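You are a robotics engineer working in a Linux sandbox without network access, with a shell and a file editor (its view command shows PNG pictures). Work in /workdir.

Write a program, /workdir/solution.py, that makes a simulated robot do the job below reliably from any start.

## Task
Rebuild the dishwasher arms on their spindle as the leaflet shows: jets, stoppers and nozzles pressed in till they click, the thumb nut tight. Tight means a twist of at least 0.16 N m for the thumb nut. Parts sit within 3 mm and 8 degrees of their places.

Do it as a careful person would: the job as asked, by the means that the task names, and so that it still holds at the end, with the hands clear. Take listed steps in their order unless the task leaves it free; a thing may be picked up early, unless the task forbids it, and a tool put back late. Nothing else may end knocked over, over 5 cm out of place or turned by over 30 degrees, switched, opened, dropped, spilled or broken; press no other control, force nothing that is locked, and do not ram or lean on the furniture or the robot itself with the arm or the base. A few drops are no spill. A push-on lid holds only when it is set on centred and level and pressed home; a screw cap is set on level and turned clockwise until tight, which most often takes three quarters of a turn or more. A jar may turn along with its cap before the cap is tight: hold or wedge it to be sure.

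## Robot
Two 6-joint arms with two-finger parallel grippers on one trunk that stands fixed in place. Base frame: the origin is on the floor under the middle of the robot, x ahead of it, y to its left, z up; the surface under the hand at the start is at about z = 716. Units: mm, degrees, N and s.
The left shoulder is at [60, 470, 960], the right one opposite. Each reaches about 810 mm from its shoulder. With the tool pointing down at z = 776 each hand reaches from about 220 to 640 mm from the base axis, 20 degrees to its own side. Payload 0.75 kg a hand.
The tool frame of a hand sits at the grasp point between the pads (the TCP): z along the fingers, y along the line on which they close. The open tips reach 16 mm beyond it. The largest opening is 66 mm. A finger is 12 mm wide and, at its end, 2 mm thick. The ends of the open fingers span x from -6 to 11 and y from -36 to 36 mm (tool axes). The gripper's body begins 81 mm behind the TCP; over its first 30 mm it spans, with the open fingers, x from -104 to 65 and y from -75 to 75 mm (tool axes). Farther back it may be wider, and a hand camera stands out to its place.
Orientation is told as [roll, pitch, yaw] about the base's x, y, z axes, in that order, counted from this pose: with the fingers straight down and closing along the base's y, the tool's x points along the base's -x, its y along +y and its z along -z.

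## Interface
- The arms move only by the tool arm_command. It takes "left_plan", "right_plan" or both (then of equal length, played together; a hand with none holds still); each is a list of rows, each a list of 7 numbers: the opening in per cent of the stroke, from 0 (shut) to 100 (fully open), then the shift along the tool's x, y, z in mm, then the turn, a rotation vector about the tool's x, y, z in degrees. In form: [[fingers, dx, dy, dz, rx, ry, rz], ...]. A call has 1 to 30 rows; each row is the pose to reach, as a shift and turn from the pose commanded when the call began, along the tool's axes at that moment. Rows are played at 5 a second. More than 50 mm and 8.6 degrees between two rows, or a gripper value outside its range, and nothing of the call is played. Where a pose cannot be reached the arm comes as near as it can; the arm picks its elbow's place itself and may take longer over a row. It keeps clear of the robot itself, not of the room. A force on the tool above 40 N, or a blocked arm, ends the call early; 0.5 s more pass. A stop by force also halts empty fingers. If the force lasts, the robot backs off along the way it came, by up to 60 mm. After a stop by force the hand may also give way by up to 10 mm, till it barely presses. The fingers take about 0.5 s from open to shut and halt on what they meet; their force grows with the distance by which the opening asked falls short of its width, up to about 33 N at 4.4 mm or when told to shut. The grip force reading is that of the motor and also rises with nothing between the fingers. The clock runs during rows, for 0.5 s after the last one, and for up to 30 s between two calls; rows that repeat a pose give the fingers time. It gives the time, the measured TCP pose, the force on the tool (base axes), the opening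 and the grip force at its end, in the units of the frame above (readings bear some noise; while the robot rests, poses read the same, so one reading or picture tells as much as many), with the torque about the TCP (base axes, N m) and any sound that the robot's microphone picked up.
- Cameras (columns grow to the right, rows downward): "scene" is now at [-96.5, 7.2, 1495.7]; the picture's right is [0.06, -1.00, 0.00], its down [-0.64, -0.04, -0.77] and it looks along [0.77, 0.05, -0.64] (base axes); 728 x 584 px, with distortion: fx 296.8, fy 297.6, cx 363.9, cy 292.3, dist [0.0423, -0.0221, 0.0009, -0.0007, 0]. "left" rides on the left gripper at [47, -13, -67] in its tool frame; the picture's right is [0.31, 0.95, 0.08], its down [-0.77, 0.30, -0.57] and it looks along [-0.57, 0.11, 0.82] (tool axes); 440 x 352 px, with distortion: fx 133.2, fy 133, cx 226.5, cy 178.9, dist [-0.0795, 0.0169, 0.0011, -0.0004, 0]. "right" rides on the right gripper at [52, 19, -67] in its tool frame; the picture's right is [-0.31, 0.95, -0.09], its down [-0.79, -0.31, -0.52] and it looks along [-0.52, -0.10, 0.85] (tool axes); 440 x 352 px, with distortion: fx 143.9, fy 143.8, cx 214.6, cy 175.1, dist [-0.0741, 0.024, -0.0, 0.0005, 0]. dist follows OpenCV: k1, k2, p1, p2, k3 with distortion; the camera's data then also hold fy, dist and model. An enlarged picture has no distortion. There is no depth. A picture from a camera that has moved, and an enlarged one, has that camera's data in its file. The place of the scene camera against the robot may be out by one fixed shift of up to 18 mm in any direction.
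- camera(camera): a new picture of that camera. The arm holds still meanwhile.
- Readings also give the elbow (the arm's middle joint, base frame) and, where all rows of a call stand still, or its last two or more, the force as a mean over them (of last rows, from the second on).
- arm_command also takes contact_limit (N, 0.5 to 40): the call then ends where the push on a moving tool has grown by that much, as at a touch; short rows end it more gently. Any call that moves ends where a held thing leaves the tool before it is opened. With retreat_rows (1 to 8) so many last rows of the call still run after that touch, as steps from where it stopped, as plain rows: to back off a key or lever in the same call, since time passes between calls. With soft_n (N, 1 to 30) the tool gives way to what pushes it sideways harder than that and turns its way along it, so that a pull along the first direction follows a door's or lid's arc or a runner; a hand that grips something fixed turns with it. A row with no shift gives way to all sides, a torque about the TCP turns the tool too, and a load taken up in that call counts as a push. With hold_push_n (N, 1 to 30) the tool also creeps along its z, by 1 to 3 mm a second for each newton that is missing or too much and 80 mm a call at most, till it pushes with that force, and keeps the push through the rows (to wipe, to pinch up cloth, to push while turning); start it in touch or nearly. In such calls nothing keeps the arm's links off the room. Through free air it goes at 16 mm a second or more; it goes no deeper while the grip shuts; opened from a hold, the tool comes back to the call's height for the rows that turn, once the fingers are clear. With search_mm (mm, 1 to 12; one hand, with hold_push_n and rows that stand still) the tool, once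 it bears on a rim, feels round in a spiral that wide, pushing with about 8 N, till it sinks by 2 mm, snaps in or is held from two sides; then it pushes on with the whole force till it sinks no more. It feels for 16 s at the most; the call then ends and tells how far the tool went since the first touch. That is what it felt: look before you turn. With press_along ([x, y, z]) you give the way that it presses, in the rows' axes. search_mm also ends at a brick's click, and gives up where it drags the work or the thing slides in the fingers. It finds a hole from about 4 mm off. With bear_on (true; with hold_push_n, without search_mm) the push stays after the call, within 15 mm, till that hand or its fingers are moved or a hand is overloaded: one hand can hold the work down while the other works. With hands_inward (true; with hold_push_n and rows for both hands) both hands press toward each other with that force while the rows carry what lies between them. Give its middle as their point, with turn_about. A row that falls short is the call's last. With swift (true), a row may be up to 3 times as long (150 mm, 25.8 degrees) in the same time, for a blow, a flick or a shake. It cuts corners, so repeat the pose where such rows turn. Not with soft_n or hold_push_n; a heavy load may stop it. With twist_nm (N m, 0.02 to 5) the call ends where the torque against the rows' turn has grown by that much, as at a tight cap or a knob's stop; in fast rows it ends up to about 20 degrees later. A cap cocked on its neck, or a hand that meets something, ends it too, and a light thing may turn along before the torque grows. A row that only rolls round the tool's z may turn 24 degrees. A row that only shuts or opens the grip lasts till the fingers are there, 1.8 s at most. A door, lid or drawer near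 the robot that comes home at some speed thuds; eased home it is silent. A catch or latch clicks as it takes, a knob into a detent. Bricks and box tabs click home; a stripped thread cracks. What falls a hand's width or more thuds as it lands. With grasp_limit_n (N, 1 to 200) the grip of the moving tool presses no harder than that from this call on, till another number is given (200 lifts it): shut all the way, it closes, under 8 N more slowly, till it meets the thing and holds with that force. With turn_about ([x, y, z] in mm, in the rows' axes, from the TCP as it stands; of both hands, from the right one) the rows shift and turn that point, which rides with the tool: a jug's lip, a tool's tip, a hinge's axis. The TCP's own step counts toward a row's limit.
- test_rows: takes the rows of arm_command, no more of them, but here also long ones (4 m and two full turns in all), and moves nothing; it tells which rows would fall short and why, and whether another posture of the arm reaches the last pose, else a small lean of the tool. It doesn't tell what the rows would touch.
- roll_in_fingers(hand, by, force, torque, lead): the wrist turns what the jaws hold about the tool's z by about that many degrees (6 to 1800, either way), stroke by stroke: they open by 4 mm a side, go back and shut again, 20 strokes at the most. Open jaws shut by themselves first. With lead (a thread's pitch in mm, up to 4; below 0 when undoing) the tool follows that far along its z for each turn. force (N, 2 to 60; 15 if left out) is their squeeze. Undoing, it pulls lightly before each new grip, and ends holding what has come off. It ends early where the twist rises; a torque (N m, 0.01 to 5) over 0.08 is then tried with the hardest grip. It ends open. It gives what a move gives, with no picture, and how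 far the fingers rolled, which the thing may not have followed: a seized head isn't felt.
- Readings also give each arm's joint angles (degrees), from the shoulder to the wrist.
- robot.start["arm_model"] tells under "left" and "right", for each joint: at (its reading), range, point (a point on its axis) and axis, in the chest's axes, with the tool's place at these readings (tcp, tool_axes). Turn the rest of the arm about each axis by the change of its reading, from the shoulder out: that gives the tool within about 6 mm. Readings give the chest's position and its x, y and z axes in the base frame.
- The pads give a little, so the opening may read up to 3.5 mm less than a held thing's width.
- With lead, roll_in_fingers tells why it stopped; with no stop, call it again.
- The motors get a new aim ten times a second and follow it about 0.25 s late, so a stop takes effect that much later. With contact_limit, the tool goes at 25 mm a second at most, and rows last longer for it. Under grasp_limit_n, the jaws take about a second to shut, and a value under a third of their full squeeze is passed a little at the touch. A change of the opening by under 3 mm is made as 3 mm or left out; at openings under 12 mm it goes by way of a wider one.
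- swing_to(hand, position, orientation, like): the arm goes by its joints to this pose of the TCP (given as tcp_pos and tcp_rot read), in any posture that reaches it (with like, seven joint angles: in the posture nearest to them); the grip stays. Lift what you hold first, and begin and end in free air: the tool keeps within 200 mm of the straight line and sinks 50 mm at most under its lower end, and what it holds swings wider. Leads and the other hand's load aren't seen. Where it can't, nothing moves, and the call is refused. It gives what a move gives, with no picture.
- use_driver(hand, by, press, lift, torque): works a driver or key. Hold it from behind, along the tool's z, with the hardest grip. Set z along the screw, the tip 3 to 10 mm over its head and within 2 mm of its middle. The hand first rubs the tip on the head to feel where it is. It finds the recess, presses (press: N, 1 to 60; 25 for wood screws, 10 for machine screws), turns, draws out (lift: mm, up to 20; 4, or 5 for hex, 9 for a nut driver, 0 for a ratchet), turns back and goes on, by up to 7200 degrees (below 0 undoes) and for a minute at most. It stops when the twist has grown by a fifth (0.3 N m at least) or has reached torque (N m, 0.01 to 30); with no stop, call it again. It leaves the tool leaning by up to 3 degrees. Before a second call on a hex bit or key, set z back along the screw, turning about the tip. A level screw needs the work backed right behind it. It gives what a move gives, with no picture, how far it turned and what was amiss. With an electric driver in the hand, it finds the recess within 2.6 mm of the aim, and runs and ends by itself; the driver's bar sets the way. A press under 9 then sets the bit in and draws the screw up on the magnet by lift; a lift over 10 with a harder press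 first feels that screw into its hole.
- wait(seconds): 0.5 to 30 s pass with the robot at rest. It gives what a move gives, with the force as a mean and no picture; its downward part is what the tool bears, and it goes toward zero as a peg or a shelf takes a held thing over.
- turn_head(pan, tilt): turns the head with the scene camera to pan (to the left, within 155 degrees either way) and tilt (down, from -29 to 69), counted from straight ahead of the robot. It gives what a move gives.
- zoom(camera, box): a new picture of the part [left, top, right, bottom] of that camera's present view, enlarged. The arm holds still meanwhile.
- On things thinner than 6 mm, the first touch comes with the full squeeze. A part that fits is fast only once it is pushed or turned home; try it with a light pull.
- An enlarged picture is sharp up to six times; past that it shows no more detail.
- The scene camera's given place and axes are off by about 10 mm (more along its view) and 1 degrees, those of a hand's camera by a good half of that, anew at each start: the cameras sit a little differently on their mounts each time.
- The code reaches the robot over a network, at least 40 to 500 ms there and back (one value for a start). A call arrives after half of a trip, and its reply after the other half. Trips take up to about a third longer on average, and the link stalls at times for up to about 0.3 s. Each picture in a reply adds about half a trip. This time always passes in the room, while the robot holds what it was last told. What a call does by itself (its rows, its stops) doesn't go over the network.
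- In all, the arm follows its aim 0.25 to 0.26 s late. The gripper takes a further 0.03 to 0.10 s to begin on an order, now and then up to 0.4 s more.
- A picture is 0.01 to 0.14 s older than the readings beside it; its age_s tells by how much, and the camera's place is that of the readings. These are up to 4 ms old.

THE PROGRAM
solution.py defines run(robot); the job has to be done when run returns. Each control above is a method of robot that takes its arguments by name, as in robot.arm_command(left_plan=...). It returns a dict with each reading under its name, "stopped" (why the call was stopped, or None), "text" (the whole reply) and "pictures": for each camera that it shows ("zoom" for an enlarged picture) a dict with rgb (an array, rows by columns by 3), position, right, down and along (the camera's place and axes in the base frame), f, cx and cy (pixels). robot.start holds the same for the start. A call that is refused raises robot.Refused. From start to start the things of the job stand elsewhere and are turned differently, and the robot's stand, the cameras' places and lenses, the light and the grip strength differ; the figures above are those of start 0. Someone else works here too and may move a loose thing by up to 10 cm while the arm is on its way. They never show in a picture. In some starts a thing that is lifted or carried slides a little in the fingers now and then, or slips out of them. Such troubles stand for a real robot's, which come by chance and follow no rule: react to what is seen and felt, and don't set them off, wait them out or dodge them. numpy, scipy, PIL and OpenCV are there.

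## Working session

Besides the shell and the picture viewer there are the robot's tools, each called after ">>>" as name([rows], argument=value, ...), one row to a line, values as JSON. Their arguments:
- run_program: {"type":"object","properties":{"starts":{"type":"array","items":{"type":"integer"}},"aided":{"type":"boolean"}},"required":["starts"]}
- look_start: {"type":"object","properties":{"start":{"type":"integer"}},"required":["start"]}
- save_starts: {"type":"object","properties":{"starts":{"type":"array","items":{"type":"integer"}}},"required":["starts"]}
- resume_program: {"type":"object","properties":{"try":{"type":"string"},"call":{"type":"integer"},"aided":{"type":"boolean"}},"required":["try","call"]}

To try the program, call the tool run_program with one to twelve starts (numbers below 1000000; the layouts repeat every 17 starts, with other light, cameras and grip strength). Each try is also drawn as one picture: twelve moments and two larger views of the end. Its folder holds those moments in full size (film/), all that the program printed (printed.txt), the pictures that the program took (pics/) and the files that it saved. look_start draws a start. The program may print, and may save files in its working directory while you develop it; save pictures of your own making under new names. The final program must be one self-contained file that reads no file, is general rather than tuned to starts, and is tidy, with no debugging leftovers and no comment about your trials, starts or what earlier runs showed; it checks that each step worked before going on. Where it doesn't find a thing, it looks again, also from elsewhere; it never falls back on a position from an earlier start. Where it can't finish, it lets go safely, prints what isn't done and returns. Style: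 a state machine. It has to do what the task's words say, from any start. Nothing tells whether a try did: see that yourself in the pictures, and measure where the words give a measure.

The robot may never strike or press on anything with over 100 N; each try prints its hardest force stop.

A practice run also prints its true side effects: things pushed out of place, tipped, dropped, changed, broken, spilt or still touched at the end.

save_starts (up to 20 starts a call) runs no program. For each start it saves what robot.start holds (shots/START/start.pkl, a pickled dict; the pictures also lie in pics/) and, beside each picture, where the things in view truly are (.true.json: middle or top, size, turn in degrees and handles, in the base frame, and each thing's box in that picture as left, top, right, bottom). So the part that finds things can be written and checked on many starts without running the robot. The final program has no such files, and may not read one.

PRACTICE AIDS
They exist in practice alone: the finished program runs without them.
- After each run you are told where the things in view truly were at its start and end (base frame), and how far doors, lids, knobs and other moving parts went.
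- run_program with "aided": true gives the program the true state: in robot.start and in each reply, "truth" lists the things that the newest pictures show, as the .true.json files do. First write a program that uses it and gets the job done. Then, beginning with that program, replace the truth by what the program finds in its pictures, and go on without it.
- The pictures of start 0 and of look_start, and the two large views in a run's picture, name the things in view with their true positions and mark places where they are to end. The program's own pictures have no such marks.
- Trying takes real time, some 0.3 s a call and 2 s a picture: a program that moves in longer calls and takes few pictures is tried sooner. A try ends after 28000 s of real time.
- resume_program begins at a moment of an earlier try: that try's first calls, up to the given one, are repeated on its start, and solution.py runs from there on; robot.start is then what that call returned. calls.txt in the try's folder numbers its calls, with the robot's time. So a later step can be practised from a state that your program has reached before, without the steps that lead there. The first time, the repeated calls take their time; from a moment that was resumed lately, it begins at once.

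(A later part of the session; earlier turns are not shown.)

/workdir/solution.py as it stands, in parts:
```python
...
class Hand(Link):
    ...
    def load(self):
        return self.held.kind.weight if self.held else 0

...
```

```bash
cd /workdir && cat src/d_belief* src/e_view* src/f_chart*
```

```text
# ---------------------------------------------------------------- what is believed

MM_AND_DEGREES = np.array([1, 1, 1, DEG, DEG, DEG])


def spread(level=0.0, height=0.0, tilt=0.0, yaw=0.0):
    """Standard deviations of a pose, in mm and degrees."""
    return np.array([level, level, height, tilt, tilt, yaw], float)


class Belief:
    """Mean and covariance of all that is uncertain: the robot's errors and the places of things."""

    def __init__(self):
        self.mean, self.cov = np.zeros(0), np.zeros((0, 0))

    def add(self, deviations):
        span = slice(len(self.mean), len(self.mean) + len(deviations))
        self.mean, self.cov = np.pad(self.mean, (0, len(deviations))), np.pad(self.cov, (0, len(deviations)))
        self.loosen(span, deviations)
        return span

    def loosen(self, span, deviations, keep=1.0):
        self.mean[span] *= keep
        self.cov[span] *= keep
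        self.cov[:, span] *= keep
        self.cov[span, span] += np.diag(np.square(deviations))

    def root(self):
        """A matrix that turns unit noise into noise with this covariance."""
        values, vectors = np.linalg.eigh(self.cov)
        return vectors[:, values > 1e-9] * np.sqrt(values[values > 1e-9])


def twists(origins, axes):
    """Columns of speed at the bench's origin and of turn, for a degree about each axis."""
    return np.c_[np.cross(origins, axes), axes].T * DEG


class Link:
    """A frame that rides on a parent (None is the bench top), at an uncertain offset."""

    def __init__(self, belief, parent=None, local=frame(), deviations=spread()):
        self.belief, self.parent, self.local = belief, parent, local
        self.span = belief.add(deviations)

    def put(self, parent, local, deviations):
        self.parent, self.local = parent, local
        self.belief.loosen(self.span, deviations, keep=0)

    def hang_on(self, parent):
        """Lets the frame ride on another parent, from where it is now."""
        pose, motion = self.pose(), self.motion()
        self.parent, self.local = parent, inverse(parent.pose()) @ pose if parent else pose
        self.belief.mean[self.span] = 0
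        riding, change = self.motion(), np.eye(len(self.belief.mean))
        change[self.span] += np.linalg.solve(riding[:, self.span], motion - riding)
        self.belief.cov = change @ self.belief.cov @ change.T

    def level(self, deviations):
        """Takes the frame to lie level again: on the bench top, or at the height where it was put on its parent."""
        offset = self.offset()
        self.put(self.parent, flat(*offset[:2, 3], self.local[2, 3] if self.parent else 0, yaw_of(offset)), deviations)

    def rides_on(self, link):
        return self is link or bool(self.parent) and self.parent.rides_on(link)

    def loosen(self, deviations):
        self.belief.loosen(self.span, deviations)

    def step(self):
        return self.belief.mean[self.span] * MM_AND_DEGREES

    def offset(self):
        return nudged(self.local, self.step())

    def pose(self):
        return self.parent.pose() @ self.offset() if self.parent else self.offset()

    def motion(self):
        """The frame's twist for a unit change in each entry of the belief."""
        if self.parent:
            motion, axes = self.parent.motion(), self.parent.pose()[:3, :3]
        else:
            motion, axes = np.zeros((6, len(self.belief.mean))), np.eye(3)
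        motion[:, self.span] = np.c_[np.r_[axes, np.zeros((3, 3))], twists(self.pose()[:3, 3], axes.T)]
        return motion


class Thing(Link):
    def __init__(self, belief, kind, parent=None):
        super().__init__(belief, parent)
        self.kind, self.found = kind, False

    def in_hand(self):
        return bool(self.parent) and not isinstance(self.parent, Thing)

    def credit(self):
        """What the fingers feel need not show as well as what has to be found."""
        return .2 * (self.in_hand() and self.kind.width > 0)

    def unsettle(self, much=1.0):
        """Allows for the thing to have moved in the ways that its support leaves open."""
        if not self.parent:
            self.loosen(much * spread(1, 0, 0, .6))
        elif self.in_hand():
            self.loosen(much * spread(.3, .3, .8, .8))
        elif self.parent.kind is SPINDLE:
            self.loosen(much * spread(.05, .05, .1, .6))
        else:
            self.loosen(much * spread(.05, .2, .4))
            self.parent.unsettle(much)


# ---------------------------------------------------------------- fitting outlines to pictures

MATCH = .55         # the share of an outline that must lie on edges
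FEWEST_POINTS = 10  # with less of an outline in sight, a picture tells nothing of the thing

Outline = namedtuple('Outline', 'pixels normals paints owners flow')


def camera_pose(picture):
    axes = np.c_[picture['right'], picture['down'], picture['along']]
    return frame(picture['position'], Rotation.from_matrix(axes).as_matrix())


def with_warmth(colours, floor, scale):
    """The colours with a fourth channel that tells red from blue whatever the shading."""
    red, blue = colours[..., 0], colours[..., 2]
    return np.dstack([colours, scale * (red - blue) / (red + blue + floor)])


def slopes(rgb, blur):
    """For each pixel and paint, the direction in which the paint fades: of unit length on a clear edge."""
    smooth = with_warmth(cv2.GaussianBlur(rgb, (0, 0), blur), 30, 120)
    across, down = (cv2.Sobel(smooth, -1, 1 - axis, axis, scale=-1 / 8) @ PAINT_MIX.T for axis in (0, 1))
    size = np.sqrt(across ** 2 + down ** 2 + 6)
    return across / size, down / size


def balanced(rgb):
    """The picture without its cast toward red or blue."""
    pixels = rgb[::4, ::4].reshape(-1, 3) + 1.0
    red, _, blue = pixels[pixels[:, 1] >= np.median(pixels[:, 1])].T
    return (rgb * np.median(red / blue) ** np.array([-.5, 0, .5])).astype(np.float32)


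class View:
    """An undistorted picture, with the link of the camera that took it and the things that may show in it."""

    def __init__(self, picture, camera, things):
        self.rgb, self.camera, self.things, self.belief = balanced(picture['rgb']), camera, things, camera.belief
        self.focal, self.centre = picture['f'], np.array([picture['cx'], picture['cy']])
        self.size = np.array(self.rgb.shape[1::-1])
        self.light = cv2.GaussianBlur((self.rgb / 255) ** 2.2, (0, 0), .8)
        self.slopes = slopes(self.rgb, 2)

    def project(self, points):
        """Pixels of points, and how far inside the picture they are."""
        seen = apply(inverse(self.camera.pose()), points)
        pixels = seen[..., :2] / np.maximum(seen[..., 2:], 1e-3) * self.focal + self.centre
        return pixels, np.minimum(pixels, self.size - 1 - pixels).min(-1)

    def in_sight(self, points, owners, things):
        eye = self.camera.pose()[:3, 3]
        clear = np.ones(len(points), bool)
        for index, thing in enumerate(things + [other for other in self.things if other.found and other not in things]):
            back = inverse(thing.pose())
            start = apply(back, eye)
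            rays = apply(back, points) - start
            for solid in thing.kind.bodies:
                enter, leave = solid.hides(start, rays, .7)
                behind = (enter < leave) & (leave > 0) & (enter < 1)
                if isinstance(solid, Hull):
                    clear &= ~behind | (owners == index)
                elif behind.any():
                    core_enter, core_leave = solid.hides(start, rays, -.3 - max(solid.bevels))
                    clear &= ~(behind & ((leave < 1) | (core_enter < np.minimum(core_leave, 1))))
        return clear

    def outline(self, things):
        """Where the belief puts the things' edges, and how they move in the picture as the belief changes."""
        camera = self.camera.pose()
        rows = [np.zeros((0, 11))]
        for index, thing in enumerate(things):
            pose = thing.pose()
            eye = apply(inverse(pose), camera[:3, 3])
            for solid in thing.kind.solids:
                for points, tangents, outward in solid.outline(eye, min(length(eye) / self.focal * (4 if thing.kind.paint == BRIGHT else 2.5), 3)):
                    rows.append(np.c_[apply(pose, points), tangents @ pose[:3, :3].T, outward @ pose[:3, :3].T,
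                                      np.tile((solid.paint, index), (len(points), 1))])
        rows = np.vstack(rows)
        rows = rows[(self.project(rows[:, :3])[1] > 3) & ((rows[:, :3] - camera[:3, 3]) @ camera[:3, 2] < 1.3 * self.focal)]
        rows = rows[self.in_sight(rows[:, :3], rows[:, 10], things)]
        points = rows[:, :3]
        seen = apply(inverse(camera), points)
        gain = (camera[:3, :2].T - (seen[:, :2] / seen[:, 2:])[..., None] * camera[:3, 2]) * self.focal / seen[:, 2:, None]
        normals = unit(np.einsum('nij,nj->ni', gain, rows[:, 3:6]))[:, ::-1] * (1, -1)
        normals *= np.sign(np.einsum('ni,nij,nj->n', normals, gain, rows[:, 6:9]))[:, None]
        paints, owners = rows[:, 9:].T.astype(int)
        levers = np.concatenate([gain, np.cross(points[:, None], gain)], 2)
        flow = np.zeros((len(points), 2, len(self.belief.mean)))
        own_motion = self.camera.motion()
        for index in np.unique(owners):
            flow[owners == index] = levers[owners == index] @ (things[index].motion() - own_motion)
        return Outline(self.project(points)[0], normals, paints, owners, flow)

    def rough_match(self, outline, root):
        """The likeliest draw from the belief that lays the outline near edges."""
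        pixels, normals, paints, _, flow = (values[::len(outline.pixels) // 300 + 1] for values in outline)
        shifts, sizes, modes = np.linalg.svd(flow.reshape(2 * len(pixels), -1) @ root, full_matrices=False)
        wide = sizes * np.abs(shifts).max(0) > 1.5
        if not wide.any():
            return np.zeros(root.shape[1])
        dice = np.random.default_rng(0)
        best = np.zeros((1, wide.sum()))
        for scatter in (1.3, .5, .2, .07):
            draws = np.resize(best, (1200, wide.sum()))
            draws[len(best):] += scatter * dice.standard_normal(draws[len(best):].shape)
            moved = pixels + ((draws * sizes[wide]) @ shifts[:, wide].T).reshape(len(draws), -1, 2)
            x, y = np.clip(moved + .5, 0, self.size - 1).astype(int).T
            fit = sum(slope[y, x, paints[:, None]] * normal[:, None] for slope, normal in zip(self.slopes, normals.T))
            best = draws[np.argsort(.5 * (draws ** 2).sum(1) - (np.maximum(fit, 0) ** 3).sum(0))[:12]]
        return best[0] @ modes[wide]

    def nearest_edges(self, outline, reach):
        """How far outward of each point an edge of its paint lies, in pixels, and how clear it is, from 0 to 1."""
        steps = np.arange(-reach - 1, reach + 1.01, .5)
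        places = (outline.pixels[:, None] + steps[:, None] * outline.normals[:, None]).astype(np.float32)
        light = cv2.remap(self.light, places, None, cv2.INTER_CUBIC, borderMode=cv2.BORDER_REPLICATE)
        exposure = 116 / (np.abs(light).mean((1, 2))[:, None] + .003) ** .55
        paint = np.einsum('nsc,nc->ns', with_warmth(light, .012, 60 / exposure), PAINT_MIX[outline.paints]) * exposure
        fall = paint[:, :-2] - paint[:, 2:]
        before, here, after = fall[:, :-2], fall[:, 1:-1], fall[:, 2:]
        peaks = np.where((here >= before) & (here > after) & (here > 3), here, 0)
        best = np.arange(len(peaks)), (peaks * np.exp(-(steps[2:-2] / reach) ** 2)).argmax(1)
        fine = .25 * (before[best] - after[best]) / np.minimum(before[best] - 2 * here[best] + after[best], -1e-6)
        return steps[2:-2][best[1]] + np.clip(fine, -.5, .5), np.minimum(peaks[best] / 6, 1)

    def match(self, things):
        """Fits the things' outlines. Gives each one's score and the belief that follows from those that match."""
        prior, root = self.belief.mean, self.belief.root()
        outline = self.outline(things)
        if len(outline.pixels) < FEWEST_POINTS:
            return {}, prior, self.belief.cov
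        draw = self.rough_match(outline, root)
        for reach in (6, 3, 2):
            self.belief.mean = prior + root @ draw
            outline = self.outline(things)
            self.belief.mean = prior
            if len(outline.pixels) < FEWEST_POINTS:
                return {}, prior, self.belief.cov
            offsets, clearness = self.nearest_edges(outline, reach)
            gain = np.einsum('ni,nij->nj', outline.normals, outline.flow) @ root
            wanted = offsets + gain @ draw
            counts = np.bincount(outline.owners, minlength=len(things))
            trust = clearness * 4 / (1 + counts[outline.owners] / 80)
            for scale in np.geomspace(reach / 2, .5, 4):
                weights = trust / (1 + ((wanted - gain @ draw) / scale) ** 2)
                draw = np.linalg.solve(gain.T * weights @ gain + np.eye(len(draw)), gain.T * weights @ wanted)
        hits = np.bincount(outline.owners, clearness * (np.abs(wanted - gain @ draw) < 1.2), len(things))
        shares = hits / np.maximum(counts, FEWEST_POINTS) + [thing.credit() for thing in things]
        weights *= shares[outline.owners] >= MATCH
        doubt = np.linalg.inv(gain.T * weights @ gain + np.eye(len(draw)))
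        scores = {thing: share for thing, share, count in zip(things, shares, counts) if count >= FEWEST_POINTS}
        return scores, prior + root @ doubt @ (gain.T * weights @ wanted), root @ doubt @ root.T

    def absorb(self, things):
        """Updates the belief from the things that match; gives the score of each thing in sight."""
        scores = {}
        while things:
            latest, self.belief.mean, self.belief.cov = self.match(things)
            scores.update(latest)
            things = [thing for thing, score in latest.items() if score < MATCH]
            if len(things) == len(latest):
                break
        return scores


# ---------------------------------------------------------------- the bench from above

CHART_LOW, CHART_HIGH, CELL = np.array([140, -680]), np.array([860, 460]), 2
CHART = np.dstack(np.meshgrid(*map(np.arange, CHART_LOW, CHART_HIGH, (CELL, CELL)), 0.0))


def cells(points):
    """Index into a chart for each point."""
    spots = np.clip((points[..., :2] - CHART_LOW) / CELL + .5, 0, np.array(CHART.shape[1::-1]) - 1).astype(int)
    return spots[..., 1], spots[..., 0]


def patch(points):
    """The cells of a chart that lie within the hull of the points."""
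    corners = cv2.convexHull(((points[:, :2] - CHART_LOW) / CELL * 16).astype(np.int32))
    return cv2.fillConvexPoly(np.zeros(CHART.shape[:2], np.uint8), corners, 1, shift=4) > 0


def widened(chart, margin):
    size = 2 * round(margin / CELL) + 1
    return cv2.dilate(chart.astype(np.float32), cv2.getStructuringElement(cv2.MORPH_ELLIPSE, (size, size)))


class Chart:
    """The scene camera's views, laid onto a level plane at some height over the bench top."""

    def __init__(self, views, level=16):
        self.eye, self.level = views[0].camera.pose()[:3, 3], level
        self.rgb, inside = np.zeros(CHART.shape, np.float32), np.zeros(CHART.shape[:2])
        for view in views:
            pixels, depth = view.project(CHART + UP * self.level)
            picture = cv2.remap(cv2.blur(view.rgb, (3, 3)), pixels.astype(np.float32), None, cv2.INTER_LINEAR)
            self.rgb[depth > inside] = picture[depth > inside]
            inside = np.maximum(inside, depth)
        deck = apply(views[0].camera.parent.pose(), DECK + 12 * AHEAD)
        self.seen = (inside > 0) & ~patch(self.along_sight(deck, level))
        tint = self.tint()
        red, green, blue = tint.transpose(2, 0, 1)
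        self.covered = self.seen & ((np.abs(tint.mean(2) + .1) > .5) | (np.ptp(tint, axis=2) > .28))
        golden = (green - blue > .5) & (red - green > .15)
        self.painted = {BLUE: (blue - red > .7) & (blue - green > .45), RED: (red - green > 1.2) & (red - blue > 1),
                        YELLOW: golden, BRASS: golden, BLACK: (green < -.7) & (np.abs(red - blue - .25) < .7)}

    def tint(self):
        """The logarithm of each cell's colour over that of the bare bench."""
        light = np.log((self.rgb / 255) ** 2.2 + .004)
        light -= np.median(light[self.seen], 0)
        x, y = ((CHART[..., :2] - CHART_LOW) / (CHART_HIGH - CHART_LOW) * 2 - 1).transpose(2, 0, 1)
        terms = np.dstack([x ** i * y ** j for i in range(5) for j in range(5 - i)])
        tint = light
        for limit in (.5, .35, .25, .2, .2):
            bare = self.seen & (np.abs(tint).max(2) < limit)
            known = terms[bare]
            tint = light - terms @ np.linalg.solve(known.T @ known + 40 * np.eye(15), known.T @ light[bare])
        return tint

    def along_sight(self, points, z):
        """Where the lines of sight through the points have the height z."""
        return self.eye + (points - self.eye) * (z - self.eye[2]) / (points[..., 2:] - self.eye[2])

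    def shadow(self, things):
        """The cells in which the things show."""
        shadow = np.zeros(CHART.shape[:2], bool)
        for thing in things:
            for solid in thing.kind.bodies:
                shadow |= patch(self.along_sight(apply(thing.pose(), solid.corners), self.level))
        return shadow

    def clutter(self, things):
        """The heights of all else on the bench: small things are taken to be low, large ones to slope up like a leaflet."""
        other = self.covered & (widened(self.shadow(things), 8) == 0)
        other = ndimage.binary_fill_holes(ndimage.binary_opening(other, iterations=2))
        labels = ndimage.label(other)[0]
        large = other & (np.bincount(labels.ravel())[labels] * CELL ** 2 > 3000)
        columns = np.arange(large.shape[1])
        behind_foot = columns - np.maximum.accumulate(np.where(large, 0, columns), axis=1)
        return np.where(large, np.minimum(10 + 1.8 * CELL * behind_foot, 280), 22 * other)

    def blobs(self, paint, skip):
        """The middles of the spots of this paint that are of a small part's size."""
        spots = (self.painted[paint] & self.seen & ~skip).astype(np.uint8)
        for operation in (cv2.MORPH_CLOSE, cv2.MORPH_OPEN):
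            spots = cv2.morphologyEx(spots, operation, np.ones((3, 3)))
        _, _, stats, middles = cv2.connectedComponentsWithStats(spots)
        return [np.r_[CHART_LOW + middle * CELL, self.level] for (_, _, wide, high, area), middle in zip(stats, middles)
                if area * CELL ** 2 > 70 and max(wide, high) * CELL < 70]

    def likely_poses(self, kind, skip, count=3):
        """The poses at which the rim and the holes of a large thing lie best on edges."""
        top = kind.solids[0].high[2]
        runs = [run for solid in kind.solids if solid.paint == kind.paint for run in solid.outline(UP * 1000, 3)]
        points, outward = (np.vstack([run[column] for run in runs]) for column in (0, 2))
        half = int(np.linalg.norm(points[:, :2], axis=1).max() / CELL) + 2
        edges = [np.ascontiguousarray(slope[..., kind.paint]) for slope in slopes(self.rgb, 1)]
        scores, yaws = np.zeros((2,) + CHART.shape[:2])
        for yaw in np.linspace(-np.pi, 0, half, endpoint=False):
            x, y, _ = np.round(points @ turn(UP * yaw).T / CELL).astype(int).T + half
            kernels = np.zeros((2, 2 * half + 1, 2 * half + 1), np.float32)
            kernels[:, y, x] = turn(UP * yaw)[:2] @ outward.T
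            score = sum(cv2.filter2D(edge, -1, kernel, borderType=cv2.BORDER_CONSTANT) for edge, kernel in zip(edges, kernels))
            yaws[score > scores] = yaw
            scores = np.maximum(scores, score)
        scores[skip] = 0
        poses = []
        for _ in range(count):
            best = np.unravel_index(scores.argmax(), scores.shape)
            poses.append(flat(*self.along_sight(CHART[best] + UP * self.level, top)[:2], yaw=yaws[best]))
            scores[np.linalg.norm(CHART - CHART[best], axis=2) < 20] = 0
        return poses
```

```bash
cd /workdir && cat src/g_bench* src/i_plan*
```

```text
# ---------------------------------------------------------------- where things are

BENCH_HEIGHT = 720
TILES = list(itertools.product((350, 650), (-470, -110, 250)))
TILE_CORNERS = np.array([(x, y, 0) for x in (-160, 160) for y in (-190, 190)])


class Trouble(Exception):
    """A step didn't work out."""


class Halted(Trouble):
    """An arm stopped on force, which its own friction can bring about."""


class Bench:
    """Keeps track of the things on the bench."""

    def __init__(self, robot):
        self.robot, self.belief = robot, Belief()
        self.base = Link(self.belief, None, frame(-UP * BENCH_HEIGHT), spread(25, 10, .2, 1.5))
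        self.camera = Link(self.belief, self.base, frame(), spread(14, 14, 1.2, 1.2))
        self.things, self.hands, self.fingers = [], [], []
        self.spindle, self.wash_arm, self.rinse_arm = map(self.add, (SPINDLE, WASH_ARM, RINSE_ARM))
        self.large = [self.spindle, self.add(RACK), self.add(RACK), self.wash_arm, self.rinse_arm]
        self.small = [self.add(kind) for kind in [WASHER, BUSH, NUT, NUT] + [JET] * 6 + [STOPPER] * 2 + [NOZZLE] * 4]
        self.scene = None
        self.clutter = np.zeros(CHART.shape[:2])

    def add(self, kind):
        self.things.append(Thing(self.belief, kind))
        return self.things[-1]

    def known(self):
        return [thing for thing in self.things if thing.found]

    def riders(self, thing):
        """The thing and all that is on it."""
        return [thing] + [other for other in self.known() if other is not thing and other.rides_on(thing)]

    def all_of(self, kind):
        return [thing for thing in self.known() if thing.kind is kind]

    def aim_head(self, pan=-12, tilt=52):
        self.robot.turn_head(pan=pan, tilt=tilt)
        self.scene = self.robot.camera(camera='scene')['pictures']['scene']
        self.camera.local = camera_pose(self.scene)
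        self.camera.loosen(spread(2, 2, .2, .2))

    def view_of(self, points):
        """An enlarged picture from the scene camera that takes in the points."""
        seen = apply(inverse(self.camera.pose()), points)
        pixels = seen[:, :2] / seen[:, 2:] * self.scene['f'] + (self.scene['cx'], self.scene['cy'])
        size = np.array(self.scene['rgb'].shape[1::-1])
        half = size / 2 * np.clip((np.ptp(pixels, axis=0) / size).max(), 1 / 6, .9)
        middle = np.clip((pixels.min(0) + pixels.max(0)) / 2, half + 1, size - half - 1)
        reply = self.robot.zoom(camera='scene', box=np.r_[middle - half, middle + half].tolist())
        return View(reply['pictures']['zoom'], self.camera, self.things + self.fingers)

    def survey(self):
        """Checks the known things with the scene camera, and looks for the others."""
        views = [self.view_of(TILE_CORNERS + (x, y, 0)) for x, y in TILES]
        self.verify(views)
        for thing in self.large:
            if not thing.found:
                self.find_large(thing, views)
        self.find_small(Chart(views), views)
        self.clutter = Chart(views, 0).clutter(self.known())

    def verify(self, views):
        """Forgets the loose things that no longer show at their places."""
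        loose = [thing for thing in self.known() if not thing.rides_on(self.spindle)]
        for thing in loose:
            if not thing.parent:
                thing.loosen(spread(2, 0, 0, 1.5))
        scores = [view.absorb(self.known()) for view in views]
        for thing in loose:
            thing.found = max(seen.get(thing, 0) for seen in scores) >= MATCH and (thing.parent or thing).found

    def choose(self, options, views, least):
        """Puts a thing at the best of the options (thing, parent, pose, deviations), if that one matches."""
        def score(thing, *place):
            thing.put(*place)
            view = max(views, key=lambda view: view.project(thing.pose()[:3, 3])[1])
            return np.mean(list(view.match(self.riders(thing))[0].values()) or 0)

        scores = [score(*option) for option in options]
        if max(scores, default=0) < least:
            return None
        thing, *place = options[np.argmax(scores)]
        thing.put(*place)
        thing.found = True
        for view in sorted(views, key=lambda view: -view.project(thing.pose()[:3, 3])[1]):
            view.absorb(self.riders(thing))
        return thing

    def thumb_nut(self):
        """Of the brass things, the one that stands on a narrower foot and so casts a dark seam on the bench."""
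        def seam(thing):
            view = self.view_of(apply(thing.pose(), NUT.corners))
            pose = thing.pose()
            toward = heading(self.camera.pose()[:3, 3] - pose[:3, 3])
            outward = np.array([turn(UP * (toward + angle))[:, 0] for angle in np.linspace(-.9, .9, 25)])
            rim = pose[:3, 3] + outward * NUT.width / 2 + UP * 3
            pixels = view.project(rim)[0]
            normals = unit(view.project(rim + np.cross(UP, outward) / 100)[0] - pixels)[:, ::-1] * (1, -1)
            near, far = (cv2.remap(view.light, (pixels + normals * away)[None].astype(np.float32), None, cv2.INTER_LINEAR)
                         for away in (2.2, 14))
            log('RES seam', pose[:2, 3], int(100 * near[..., 1].mean() / far[..., 1].mean()))
            return near[..., 1].mean() / far[..., 1].mean()

        seams = {thing: seam(thing) for thing in self.all_of(NUT)}
        return min((thing for thing in seams if len(seams) > 1 or seams[thing] < .43), key=seams.get, default=None)

    def find_large(self, thing, views):
        chart = Chart(views)
        taken = chart.shadow(other for other in self.large[1:] if other.found)
        self.choose([(thing, None, pose, spread(15, 0, 0, 2)) for pose in chart.likely_poses(thing.kind, taken)], views, MATCH)

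    def find_small(self, chart, views):
        def missing(paint):
            return {thing.kind: thing for thing in self.small if not thing.found and thing.kind.paint == paint}.values()

        def blobs(paint):
            known = chart.shadow(thing for thing in self.small if thing.found)
            return chart.blobs(paint, widened(known, 4) + self.clutter > 0)

        for kind in (JET, STOPPER, NOZZLE):
            for blob in blobs(kind.paint):
                self.choose([(thing, rack, frame(seat), spread(.7, .2, 1)) for thing in missing(kind.paint)
                             if thing.kind is kind for rack in self.all_of(RACK) for seat in RACK_SEATS
                             if length((apply(rack.pose(), seat) - chart.along_sight(blob, 22))[:2]) < 8], views, MATCH)
        for kind in (WASHER, BUSH, NUT, NUT):
            self.choose([(thing, None, flat(*chart.along_sight(blob, kind.height / 2)[:2]), spread(5))
                         for thing in missing(kind.paint) if thing.kind is kind for blob in blobs(kind.paint)], views, MATCH)


# ---------------------------------------------------------------- choosing grips and places

SPARE_OPENING = 11
BEARINGS = np.arange(-180, 180, 10) * DEG
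NEAREST = 290       # nothing is set down nearer to the robot

Plan = namedtuple('Plan', 'cost hand hold goal', defaults=(np.inf, None, None, None))


def skin(sections, spacing, layers):
    """Points all over a shape that is given by its sections."""
    points = []
    for first, last in zip(sections, sections[1:]):
        for z, *spans in np.linspace(np.hstack(first), np.hstack(last), int((first[0] - last[0]) / layers) + 2):
            xs, ys = (np.linspace(low, high, int((high - low) / spacing) + 2) for low, high in (spans[:2], spans[2:]))
            points += itertools.product(xs, ys, [z])
    return np.array(points)


FINGER_SKIN = np.vstack([skin(BLADE, 10, 3), skin(KNUCKLE, 12, 12), skin(CARRIAGE, 12, 14)])
BODY_SKIN = np.vstack([skin(part, 11, 16) for part in (RAIL, HAND_CAMERA, BRACKET)])


def gripper_skin(opening):
    finger = FINGER_SKIN + LEFT * opening / 2
    return np.vstack([finger, finger * (1, -1, 1), BODY_SKIN])


def thing_skin(kind):
    return np.vstack([*np.linspace(kind.corners * (0, 1, 1), kind.corners, 12), kind.corners * (1, .3, 1)])


class Relief:
    """The height of all that stands on the bench, but for one thing."""
    MARGINS = {2: np.inf, 6: 3, 14: .7}     # what it costs to come nearer than so many mm

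    def __init__(self, bench, skip=None):
        deck = apply(bench.base.pose(), DECK)
        self.heights = np.maximum(bench.clutter, patch(deck) * deck[:, 2].max())
        for thing in bench.known():
            for solid in thing.kind.bodies * (not thing.rides_on(skip)):
                corners = apply(thing.pose(), solid.corners)
                self.heights = np.maximum(self.heights, patch(corners) * corners[:, 2].max())
        for hand in bench.hands:
            if hand.anchor:
                points, tops = apply(hand.pose(), gripper_skin(hand.width)), np.zeros(CHART.shape[:2])
                np.maximum.at(tops, cells(points), points[:, 2])
                self.heights = np.maximum(self.heights, widened(tops, 8))
        self.wider = {margin: widened(self.heights, margin) for margin in self.MARGINS}

    def sunk(self, points, margin):
        """How far each point lies under the highest thing within the margin."""
        return self.wider[margin][cells(points)] - points[:, 2]

    def crowding(self, pose, points):
        placed, headroom = apply(pose, points), np.clip(-points[:, 2] / 50, 0, 1)
        return next((cost for margin, cost in self.MARGINS.items() if (self.sunk(placed, margin) + margin * headroom > 0).any()), 0)

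    def free_spot(self, hands):
        """A clear place for a small thing, in easy reach of the hands."""
        spots = CHART[(CHART[..., 0] >= NEAREST) & (widened(self.heights, 50) == 0)]
        return frame(spots[np.max([np.linalg.norm(spots - hand.shoulder(), axis=1) for hand in hands], 0).argmin()])


def pinch_height(floor, lean):
    """How high leaning fingers pinch when their tips are just clear of a floor."""
    return floor + 1.3 + 5 * (abs(np.sin(lean)) + np.cos(lean))


def grips(kind, pose):
    """Tool poses that pinch a thing across its axis, in lists of those that hold it in the same way, each with its weakness."""
    ends = apply(pose, np.outer(kind.grip, UP))
    middle, floor = ends.mean(0), ends[:, 2].min() - kind.width / 2 * length(pose[:2, 2])
    for lean in sorted(np.arange(-50, 51, 5) * DEG, key=abs):
        point = np.r_[middle[:2], max(pinch_height(floor, lean), middle[2] - 2)]
        if kind in ARMS:
            fingers, bar = gripper_skin(kind.width - 2), kind.solids[0]
            for bearing, rise in itertools.product(np.arange(-180, 180, 6) * DEG, (0, 3, 6, 10)):
                grip = pinching(point + UP * rise, yaw_of(pose) + bearing, lean)
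                depth, overview = ends[1, 2] - point[2] - rise, apply(grip, EYE)[2] - ends[1, 2]
                if depth > 1.5 and overview > 28 and not (np.abs(apply(inverse(pose) @ grip, fingers)) < bar.high + 1.5).all(1).any():
                    yield rise ** 2 / 8 + (max(70 - overview, 0) / 15) ** 2, [grip]
        elif abs(pose[2, 2]) > .9:
            yield 0, [pinching(point, bearing, lean) for bearing in BEARINGS]
        else:
            for side in (1, -1):
                yield 0, [pinching(point, heading(side * pose[:3, 2]), lean)]


def axial_grip(kind, pose, bearing):
    """The tool's pose when it holds an upright thing on its own axis, to turn it."""
    return pinching(pose[:3, 3] + UP * pinch_height(kind.grip[0], 0), bearing) @ frame(AHEAD * PINCH)


def axial_grips(kind, pose):
    return [(0, [axial_grip(kind, pose, bearing) for bearing in BEARINGS])] * int(pose[2, 2] > .9)


def strain(hand, pose, points, relief, weight=0.0, bends=(15, 118)):
    """How awkward it is for a hand to work at a pose; infinite where it can't."""
    raised = shifted(inverse(hand.parent.pose()) @ pose, UP * 45)
    spare = hand.spare_reach(shifted(pose, UP * 45))
    _, _, elbow, roll, bend, spin = (hand.chain.angles(raised) - hand.joint_errors(hand.terms)) / DEG
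    if spare < 21 or elbow > 150 or abs(roll) > 80 or not bends[0] < bend < bends[1] or abs(spin) > 160:
        return np.inf
    stretch = (max(70 - spare, 0) / 20) ** 2 * (1 + weight)
    return relief.crowding(pose, points) + (lean_of(pose) / (20 * DEG)) ** 2 + (spin / 60) ** 2 + (roll / 40) ** 2 + stretch


def best_plan(hands, kind, start, choices, goals, relief):
    """The least awkward way for one of the hands to carry a thing to one of the goal poses in one of the grips."""
    best, points = Plan(), gripper_skin(kind.width + SPARE_OPENING)
    for (weakness, alike), hand in itertools.product(choices, hands):
        if (lean_of(alike[0]) / (20 * DEG)) ** 2 < best.cost:
            costs = [weakness + strain(hand, grip, points, relief, kind.weight) for grip in alike]
            cost, hold = min(costs), inverse(start) @ alike[np.argmin(costs)]
            for goal in goals * int(cost < best.cost):
                total = cost + strain(hand, goal @ hold, points, relief, kind.weight)
                if total < best.cost:
                    best = Plan(total, hand, hold, goal)
    return best


def spun(kind, pose):
    """The poses that look the same as this one."""
    return [frame(pose[:3, 3], turn(UP * angle) @ pose[:3, :3]) for angle in ((0, np.pi) if kind in ARMS else BEARINGS)]


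def way_cost(way, relief):
    """How long and how narrow a way over the bench top is for a rack."""
    points, cost = thing_skin(RACK) + UP, 0
    for first, last in zip(way, way[1:]):
        step = gap(last, first)
        narrow = [min(relief.crowding(nudged(first, step * share), points), 50) for share in np.linspace(.1, 1, 10)]
        cost += (length(step[:3]) / 150 + length(step[3:]) / 2) * (1 + np.mean(narrow))
    return cost


def best_way(start, goal, relief):
    """A rack's way from one pose to another: straight, or by the near edge of the bench."""
    ways, step = [[start, goal]], gap(goal, start)
    for share, turned in itertools.product((0, .2, .5, .8, 1), (0, .5, 1)):
        between = nudged(start, step * np.repeat((share, turned), 3))
        ways.append([start, shifted(between, AHEAD * (NEAREST - between[0, 3])), goal])
    return min(ways, key=lambda way: way_cost(way, relief))


def steadying(helper, rack, pose, relief):
    """The cost of the best grip that keeps a rack down, the stopper that it is on, and the tool's pose on that.

    The helper comes in flat, with its wrist bent upward, to leave room for the other gripper.
    """
    points, options = gripper_skin(STOPPER.width + SPARE_OPENING), [(np.inf, None, None)]
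    anchors = [thing for thing in helper.bench.all_of(STOPPER) if thing.parent is rack]
    for anchor, skew, lean in itertools.product(anchors, (-15, 0, 15), (54, 60)):
        place = pose @ anchor.offset()
        grip = pinching(apply(place, UP * 19.5), heading(-anchor.local[0, 3] * pose[:3, 0]) + skew * DEG, lean * DEG)
        cost = strain(helper, grip, points, relief, bends=(-90, -22)) + abs(skew) / 15 + (60 - lean) / 2
        options.append((cost, anchor, inverse(place) @ grip))
    return min(options, key=lambda option: option[0])


def station_cost(hand, helper, rack, pose, plugs, relief):
    """How awkward it is for one hand to draw the plugs from a rack at this pose while the other steadies it."""
    cost, points = relief.crowding(pose, thing_skin(RACK) + UP), gripper_skin(JET.width + SPARE_OPENING)
    for plug in plugs:
        cost += strain(hand, axial_grip(plug.kind, pose @ plug.local, hand.side * 40 * DEG), points, relief)
    return cost if cost == np.inf else cost + steadying(helper, rack, pose, relief)[0]


def stations(hand, helper, rack, plugs, relief):
    """Poses of a rack at which its plugs can be drawn, the best first."""
    poses = [flat(x, y, 0, (end + helper.side * skew) * DEG) for x in range(280, 381, 20) for y in range(-140, 141, 20)
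             for end in (-90, 90) for skew in (0, 15, 30, 45)]
    costs = [station_cost(hand, helper, rack, pose, plugs, relief) for pose in poses]
    log('RES stations', np.sort(costs)[:3], np.isfinite(costs).sum())
    return [poses[index] for index in np.argsort(costs) if costs[index] < np.inf]
```

```bash
cd /workdir && cat dev/build.sh dev/debug.py dev/resume.sh dev/variant.py dev/x19.py dev/sm dev/lg dev/ed.py; ls runs | tail -20; nproc; free -g
```

```text
#!/bin/bash
# build.sh [final | dev | experiment.py]
cd /workdir
if [ "$1" = final ]; then cat src/[a-y]_*.py > solution.py
elif [ "$1" = dev ]; then cat src/[a-y]_*.py dev/debug.py > solution.py
else cat src/[a-y]_*.py "$1" dev/debug.py > solution.py; fi
python3 -m py_compile solution.py && wc -l solution.py

# ================= development only
import pickle as _pk, traceback as _tb, time as _time, io as _io, base64 as _b64, zlib as _zl
np.set_printoptions(suppress=True,linewidth=200,precision=2)
_T0=_time.time();_LOG=[];_REC=[];_SNAP={};_SPY=[None]
def log(*a):
    _LOG.append('[%d] '%len(_REC)+' '.join(str(x) for x in a))
def _state(hand):
    r=_REC[-1][2];p=apply(hand.reading,UP*20)
    T=sorted([t for t in r.get('truth',[]) if t['size'][2]==22 and length((t['centre']-p)[:2])<125],key=lambda t:length((t['centre']-p)[:2]))
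    if len(T)<2:return ''
    S=np.array([t['centre']+[t['tilt'],t['yaw']] for t in T],float)
    return np.r_[S[:,2]-S[:,2].min(),S[0,3],S[0,4],heading(S[1:,:2].mean(0)-S[0,:2])/DEG].astype(int)
def _strip(r):
    r=dict(r);r['pictures']={k:{a:b for a,b in v.items() if a!='rgb'} for k,v in (r.get('pictures') or {}).items()};return r
class _Spy:
    def __init__(s,robot): s._r=robot;s.start=robot.start;s.Refused=robot.Refused;_SPY[0]=s
    def __getattr__(s,n):
        def f(**kw):
            try:r=getattr(s._r,n)(**kw)
            except s.Refused as e:
                _REC.append((n,kw,str(e)));log('REFUSED',n,e);raise
            _REC.append((n,kw,_strip(r)))
            if n not in('zoom','camera','test_rows'):
                h=kw.get('hand') or ('left' if 'left_plan' in kw else 'right');rows=kw.get(h+'_plan')
                extra={k:v for k,v in r.items() if not any(w in k for w in('truth','allow','mean','tcp_','wrist_f','ft_t','gripper_','joint ang','elbow','chest','head pan','text','pictures','stopped','time_s','stops so'))}
                log(n[:4],h[0],len(rows) if rows else '',np.round(rows[-1][:4]).astype(int) if rows else '',{k:np.round(np.array(v,float),2).tolist() for k,v in kw.items() if 'plan' not in k and k not in('hand','like')} or '','->',r.get(h+'_tcp_pos'),'F',np.round(r.get(h+'_wrist_force')).astype(int),'w',r.get(h+'_gripper_width'),r.get('stopped') or '',extra or '')
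            return r
        return f
_absorb=View.absorb
def _abs(self,things,*a,**k):
    before=self.camera.pose();sc=_absorb(self,things,*a,**k)
    if sc:log('   see',' '.join('%s:%d'%(t.kind.name.split()[0][:4],100*v) for t,v in sc.items()),'cam',(gap(self.camera.pose(),before)/MM_AND_DEGREES).round(1))
    if '_HOOK' in globals():_HOOK(self,sc)
    return sc
View.absorb=_abs
def _dump(job):
    names={id(v):k for k,v in globals().items() if isinstance(v,Kind) or (isinstance(v,type) and k in('Job','Bench','Hand','Link','Thing','Belief','Chain','Seat','Plan','State','Worker'))}
    names.update({id(v):'FINGERS[%d]'%k for k,v in FINGERS.items()});names[id(_SPY[0])]='_SPY[0]'
    class P(_pk.Pickler):
        def persistent_id(s,o):
            if isinstance(o,np.ndarray) and o.dtype==np.uint8 and o.ndim==3:return 'np.zeros(%r,np.uint8)'%(o.shape,)
            return names.get(id(o))
    f=_io.BytesIO();P(f).dump(job);return _zl.compress(f.getvalue())
def _load(data):
    class U(_pk.Unpickler):
        def persistent_load(s,k):return eval(k,globals())
    return U(_io.BytesIO(_zl.decompress(data))).load()
def _wrap(name):
    g=getattr(Job,name)
    def f(self):
        log('STATE',name,next((r['time_s'] for _,_,r in _REC[::-1] if not isinstance(r,str) and 'time_s' in r),0),'real',int(_time.time()-_T0))
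        if '_HOOK' not in globals():_SNAP[len(_REC)]=_SNAP.get(len(_REC)) or _dump(self)
        return g(self)
    setattr(Job,name,f)
for _s in State:
    if hasattr(Job,_s.name.lower()):_wrap(_s.name.lower())
def _trouble(self,*a):
    Exception.__init__(self,*a);log('TROUBLE',*a)
Trouble.__init__=_trouble
_run=run
def run(robot):
    try:
        spy=_Spy(robot)
        if '_RESUME' in globals():
            r=robot.start;ks=[np.array(k) for k in(r.get('right_tcp_pos'),(r.get('pictures') or {}).get('zoom',{}).get('position')) if k is not None]
            job=_load(_b64.b64decode(_RESUME[min(_RESUME,key=lambda k:min(length(q-k) for q in ks))]));globals().get('_experiment',Job.run)(job)
        else:_run(spy)
    except Exception:
        log(_tb.format_exc());print(_tb.format_exc()[-260:])
    if '_HOOK' not in globals():
        open('log.txt','w').write('\n'.join(_LOG)+'\n');_pk.dump((robot.start,_REC),open('rec.pkl','wb'));_pk.dump(_SNAP,open('snap.pkl','wb'))
#!/bin/bash
# resume.sh (dev|experiment.py) RUN:N ...: dev build that goes on from any of these snapshots
cd /workdir; dev/build.sh $1; shift
python3 - "$@" >> solution.py <<'P'
import pickle,base64,sys
out={}
for a in sys.argv[1:]:
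    d,n=a.split(':');n=int(n);st,rec=pickle.load(open('runs/%s/rec.pkl'%d,'rb'));r=rec[n-1][2]
    key=tuple(r['right_tcp_pos']) if 'right_tcp_pos' in r else tuple(map(float,r['pictures']['zoom']['position']))
    out[key]=base64.b64encode(pickle.load(open('runs/%s/snap.pkl'%d,'rb'))[n])
print('_RESUME=%r'%out)
P
ls -la solution.py
import pickle,sys
# variant.py "{start:'kinds to skip'}"
V=eval(sys.argv[1]);T={tuple(pickle.load(open('/workdir/shots/%d/start.pkl'%s,'rb'))['left_tcp_pos']):v for s,v in V.items()}
print('''
_init=Job.__init__
def _init2(self,robot):
    _init(self,robot)
    for p,v in %r.items():
        if length(np.array(p)-robot.start['left_tcp_pos'])<.6:
            self.seats=[s for s in self.seats if s.kind.name not in v.split(',')];log('RES variant',v)
Job.__init__=_init2
'''%T)
def _experiment(job):
    for h in job.hands:h.trim=np.zeros(6);h.read(job.robot.start);h.aim,h.goal=h.reading,h.angles
    hand,nut,spindle=job.plan.hand,job.thing,job.bench.spindle
    job.bench.rinse_arm.put(spindle,flat(0,0,83,yaw_of(job.bench.rinse_arm.offset())-122*DEG),spread(.3,.3,1,4))
    nut.put(spindle,frame(UP*110),spread(.7,4,2))
    def rep(t):
        nut.unsettle(5);sight(hand,nut);job.bench.view_of(apply(nut.pose(),NUT.corners));log('RES',t,nut.offset()[:3,2:].T.ravel(),(inverse(hand.pose())@nut.pose())[:3,3],hand.width)
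    rep('end')
    let_go(hand,43);rise(hand,25);rep('up')
    for stroke in range(4):
        bearing=heading(-hand.pose()[:3,0])+hand.angles[5]+140*DEG
        hold=inverse(nut.pose())@shifted(axial_grip(NUT,nut.pose(),bearing),UP*2)
        grasp(hand,nut,hold);rep('grip');nut.hang_on(hand);hand.held=nut
        hold=inverse(nut.offset());pose=flat(*nut.pose()[:3,3],yaw_of(nut.pose()));T=[]
        while hand.angles[5]<125*DEG and hand.twist<.6:
            pose=pose@flat(0,0,-.15,-28*DEG)
            miss=hand.lower(pose@hold,nut.offset()[:3,3],0)
            T.append('%d/%.1f'%(100*hand.twist,nut.pose()[2,3]))
        log('RES',*T,hand.force,hand.heard)
        nut.hang_on(spindle);rep('turned');done=hand.twist>=.6
        let_go(hand,43);rise(hand,25);rep('up')
        if done:break
#!/bin/bash
# sm RUNPREFIX [pattern]
for d in /workdir/runs/$1*; do basename $d; grep "${2:-RES\|TROUBLE\|Error\|heard\|PLAN\|RELAY}" $d/log.txt | sed 's/  */ /g;s/\. / /g;s/\[ /[/g;s/\.0 / /g;s/RES //;s/\(\.[0-9]\)[0-9]*/\1/g;s/(the readings are.*//;s/; the commanded.*//;s/, / /g;s/arm_ //' | cut -c1-${W:-200}; done
#!/bin/bash
# lg RUN FROM TO [grep -v pattern]
awk -v a=$2 -v b=$3 '/^\[/{n=substr($1,2)+0} n>=a&&n<=b&&/^\[/' /workdir/runs/$1/log.txt | grep -v "${4:-NOTHING}" | sed 's/  */ /g;s/\[ /[/g;s/ \]/]/g;s/, / /g;s/fing:[0-9]* //g;s/arm_ //' | cut -c1-${W:-170}
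def sub(f,a,b,n=1):
    import glob
    f=glob.glob('/workdir/src/%s_*.py'%f)[0] if len(f)==1 else f
    s=open(f).read();assert a in s,(f,a);open(f,'w').write(s.replace(a,b,n))
def cut(f,a,b,new):
    import glob
    f=glob.glob('/workdir/src/%s_*.py'%f)[0] if len(f)==1 else f
    s=open(f).read();i=s.index(a);j=s.index(b,i) if b else len(s);open(f,'w').write(s[:i]+new+s[j:])
036_start16
037_start16
038_start16
039_start16
040_start0
040_start1
040_start16
040_start3
040_start5
040_start8
041_start16
042_start5
043_start0
043_start1
043_start13
043_start16
043_start3
043_start5
044_start3
045_start3
2
               total        used        free      shared  buff/cache   available
Mem:               3           0           3           0           0           3
Swap:              0           0           0
```

View /workdir/start0/pics/000_scene.png

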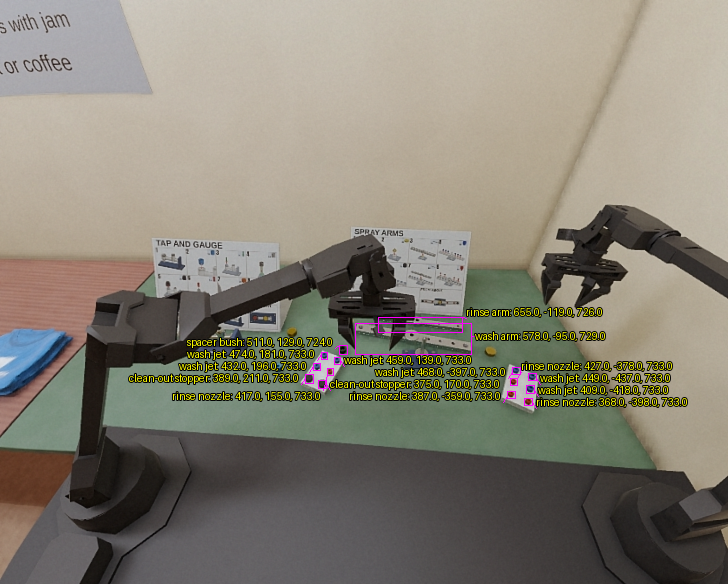

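```bash
cd /workdir && tail -3 runs/045_start3/calls.txt; dev/sm 045; tail -5 solution.py | cut -c1-200; python3 - <<'P'
import json
t=json.load(open('/workdir/shots/3/pics/000_scene.true.json'))
for x in (t if isinstance(t,list) else t['things']):print({k:v for k,v in x.items() if k!='box'})
P
```

```text
607 927.7 s arm_command
608 928.0 s zoom
609 928.6 s zoom
045_start3
[2] end [0.0 -0.0 1 -0.2 -0.7 112.5] [0.5 0.3 6.6] 28.3
[7] up [0.0 -0.0 1 -0.4 -0.6 112.0] [-2.3 -2.0 45.2 ] 43.5
[25] grip [-0.0 -0.0 1 -0.5 -1.0 111.5] [1.5 -0.1 19.7 ] 31.5
[35] 7/110.9 5/110.6 3/110.4 0/110.5 1/110.1 0/110 5/109.8 7/109.6 8/109.5 13/109.3 [-9.1 -13.4 1.1] 
[37] turned [0 -0.0 1 0.1 -0.8 109.9] [1.2 -0.3 19.1] 31.5
[42] up [-0 -0.0 1 -0.0 -0.7 109.8] [3.0 -0.6 57.8] 43.5
[60] grip [-0.0 0.0 1 -0.4 -0.9 110.3] [2.1 0.0 19.1] 30.8
[70] 10/108.7 3/108.5 7/108.4 4/108.6 9/108.7 3/108.2 6/108.3 7/108.2 15/107.9 9/107.7 [6.6 4.7 9 ] 
[72] turned [0 -0.0 1 -0.1 -0.7 108.7] [1.2 -0.1 18.4] 30.6
[77] up [-0 -0.0 1 -0.1 -0.7 108.7] [0.5 -0.8 55.7] 42.6
[95] grip [-0.0 0.0 1 -0.5 -1.0 109.2] [1.8 0.0 22.1] 30.6
[105] 9/108.3 2/108 10/108.2 4/108.1 7/107.9 11/108.1 12/107.7 3/107.5 8/107.2 14/107.1 [7.3 6.9 10.1] 
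[107] turned [-0 -0.0 1 -0.2 -0.7 107.8] [1.2 -0.1 21.7] 30.6
[112] up [-0 -0.0 1 -0.2 -0.7 107.8] [0.5 -1.6 58.4] 43.5
[130] grip [-0.0 0.0 1 -0.4 -1.0 108.3] [1.0 0.0 22.9] 30.8
[140] 4/106.2 1/106.3 2/106.4 4/106.1 4/106.2 4/106.2 4/106 14/105.8 9/105.6 11/105.4 [11.3 10.7 10.8] 
[142] turned [-0 -0.0 1 -0.0 -0.8 106.5] [-0.0 -0.1 22 ] 30.6
[147] up [-0.0 -0.0 1 -0.1 -0.7 106.5] [-1.4 -2.3 61.4] 43.5
    except Exception:
        log(_tb.format_exc());print(_tb.format_exc()[-260:])
    if '_HOOK' not in globals():
        open('log.txt','w').write('\n'.join(_LOG)+'\n');_pk.dump((robot.start,_REC),open('rec.pkl','wb'));_pk.dump(_SNAP,open('snap.pkl','wb'))
_RESUME={(0, 0, 0): b'eJy0u1dQFV3T9w1IEEWioEgOkiUnYW8WGSQnQTKSg+Sck0TJQQSUICqCBAkC4t67SUoyIBkRUBQURCWjIPpe7+P9XEffyVv13X0wM1XTs9bMqqn+1b+7VxxpocVRov+xjCM6vo4FxoLxBdEFAhlkAb6OvkEFGRT2pkaW1uK2BcYZZI4uPk
{'name': 'thrust washer', 'centre': [454.0, 146.0, 721.0], 'size': [34.0, 34.0, 6.0], 'yaw': -95.0, 'tilt': 0, 'foot_top_z': [718.0, 724.0]}
{'name': 'wash arm', 'centre': [485.0, -97.0, 731.0], 'size': [380.0, 48.0, 26.0], 'yaw': -98.0, 'tilt': 0, 'foot_top_z': [718.0, 744.0]}
{'name': 'spacer bush', 'centre': [498.0, 132.0, 726.0], 'size': [24.0, 24.0, 16.0], 'yaw': -100.0, 'tilt': 0, 'foot_top_z': [718.0, 734.0]}
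{'name': 'rinse arm', 'centre': [564.0, -71.0, 728.0], 'size': [310.0, 36.0, 20.0], 'yaw': -87.0, 'tilt': 0, 'foot_top_z': [718.0, 738.0]}
{'name': 'wash jet', 'centre': [391.0, -395.0, 736.0], 'size': [18.0, 18.0, 22.0], 'yaw': 18.0, 'tilt': 0, 'foot_top_z': [725.0, 747.0]}
{'name': 'wash jet', 'centre': [329.0, -387.0, 735.0], 'size': [18.0, 18.0, 22.0], 'yaw': -37.0, 'tilt': 0, 'foot_top_z': [724.0, 746.0]}
{'name': 'wash jet', 'centre': [365.0, -360.0, 735.0], 'size': [18.0, 18.0, 22.0], 'yaw': 51.0, 'tilt': 0, 'foot_top_z': [724.0, 746.0]}
{'name': 'wash jet', 'centre': [253.0, 200.0, 735.0], 'size': [18.0, 18.0, 22.0], 'yaw': -162.0, 'tilt': 0, 'foot_top_z': [724.0, 746.0]}
{'name': 'wash jet', 'centre': [343.0, 201.0, 735.0], 'size': [18.0, 18.0, 22.0], 'yaw': -170.0, 'tilt': 0, 'foot_top_z': [724.0, 746.0]}
{'name': 'wash jet', 'centre': [344.0, 157.0, 735.0], 'size': [18.0, 18.0, 22.0], 'yaw': 165.0, 'tilt': 0, 'foot_top_z': [724.0, 746.0]}
{'name': 'clean-out stopper', 'centre': [401.0, -333.0, 735.0], 'size': [23.0, 23.0, 22.0], 'yaw': -142.0, 'tilt': 0, 'foot_top_z': [724.0, 746.0]}
{'name': 'clean-out stopper', 'centre': [427.0, -369.0, 735.0], 'size': [23.0, 23.0, 22.0], 'yaw': -79.0, 'tilt': 0, 'foot_top_z': [724.0, 746.0]}
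{'name': 'rinse nozzle', 'centre': [299.0, 156.0, 735.0], 'size': [15.0, 15.0, 22.0], 'yaw': -39.0, 'tilt': 0, 'foot_top_z': [724.0, 746.0]}
{'name': 'rinse nozzle', 'centre': [298.0, 200.0, 735.0], 'size': [15.0, 15.0, 22.0], 'yaw': -145.0, 'tilt': 0, 'foot_top_z': [724.0, 746.0]}
{'name': 'rinse nozzle', 'centre': [355.0, -422.0, 735.0], 'size': [15.0, 15.0, 22.0], 'yaw': -76.0, 'tilt': 0, 'foot_top_z': [724.0, 746.0]}
{'name': 'rinse nozzle', 'centre': [254.0, 156.0, 735.0], 'size': [15.0, 15.0, 22.0], 'yaw': 106.0, 'tilt': 0, 'foot_top_z': [724.0, 746.0]}
```

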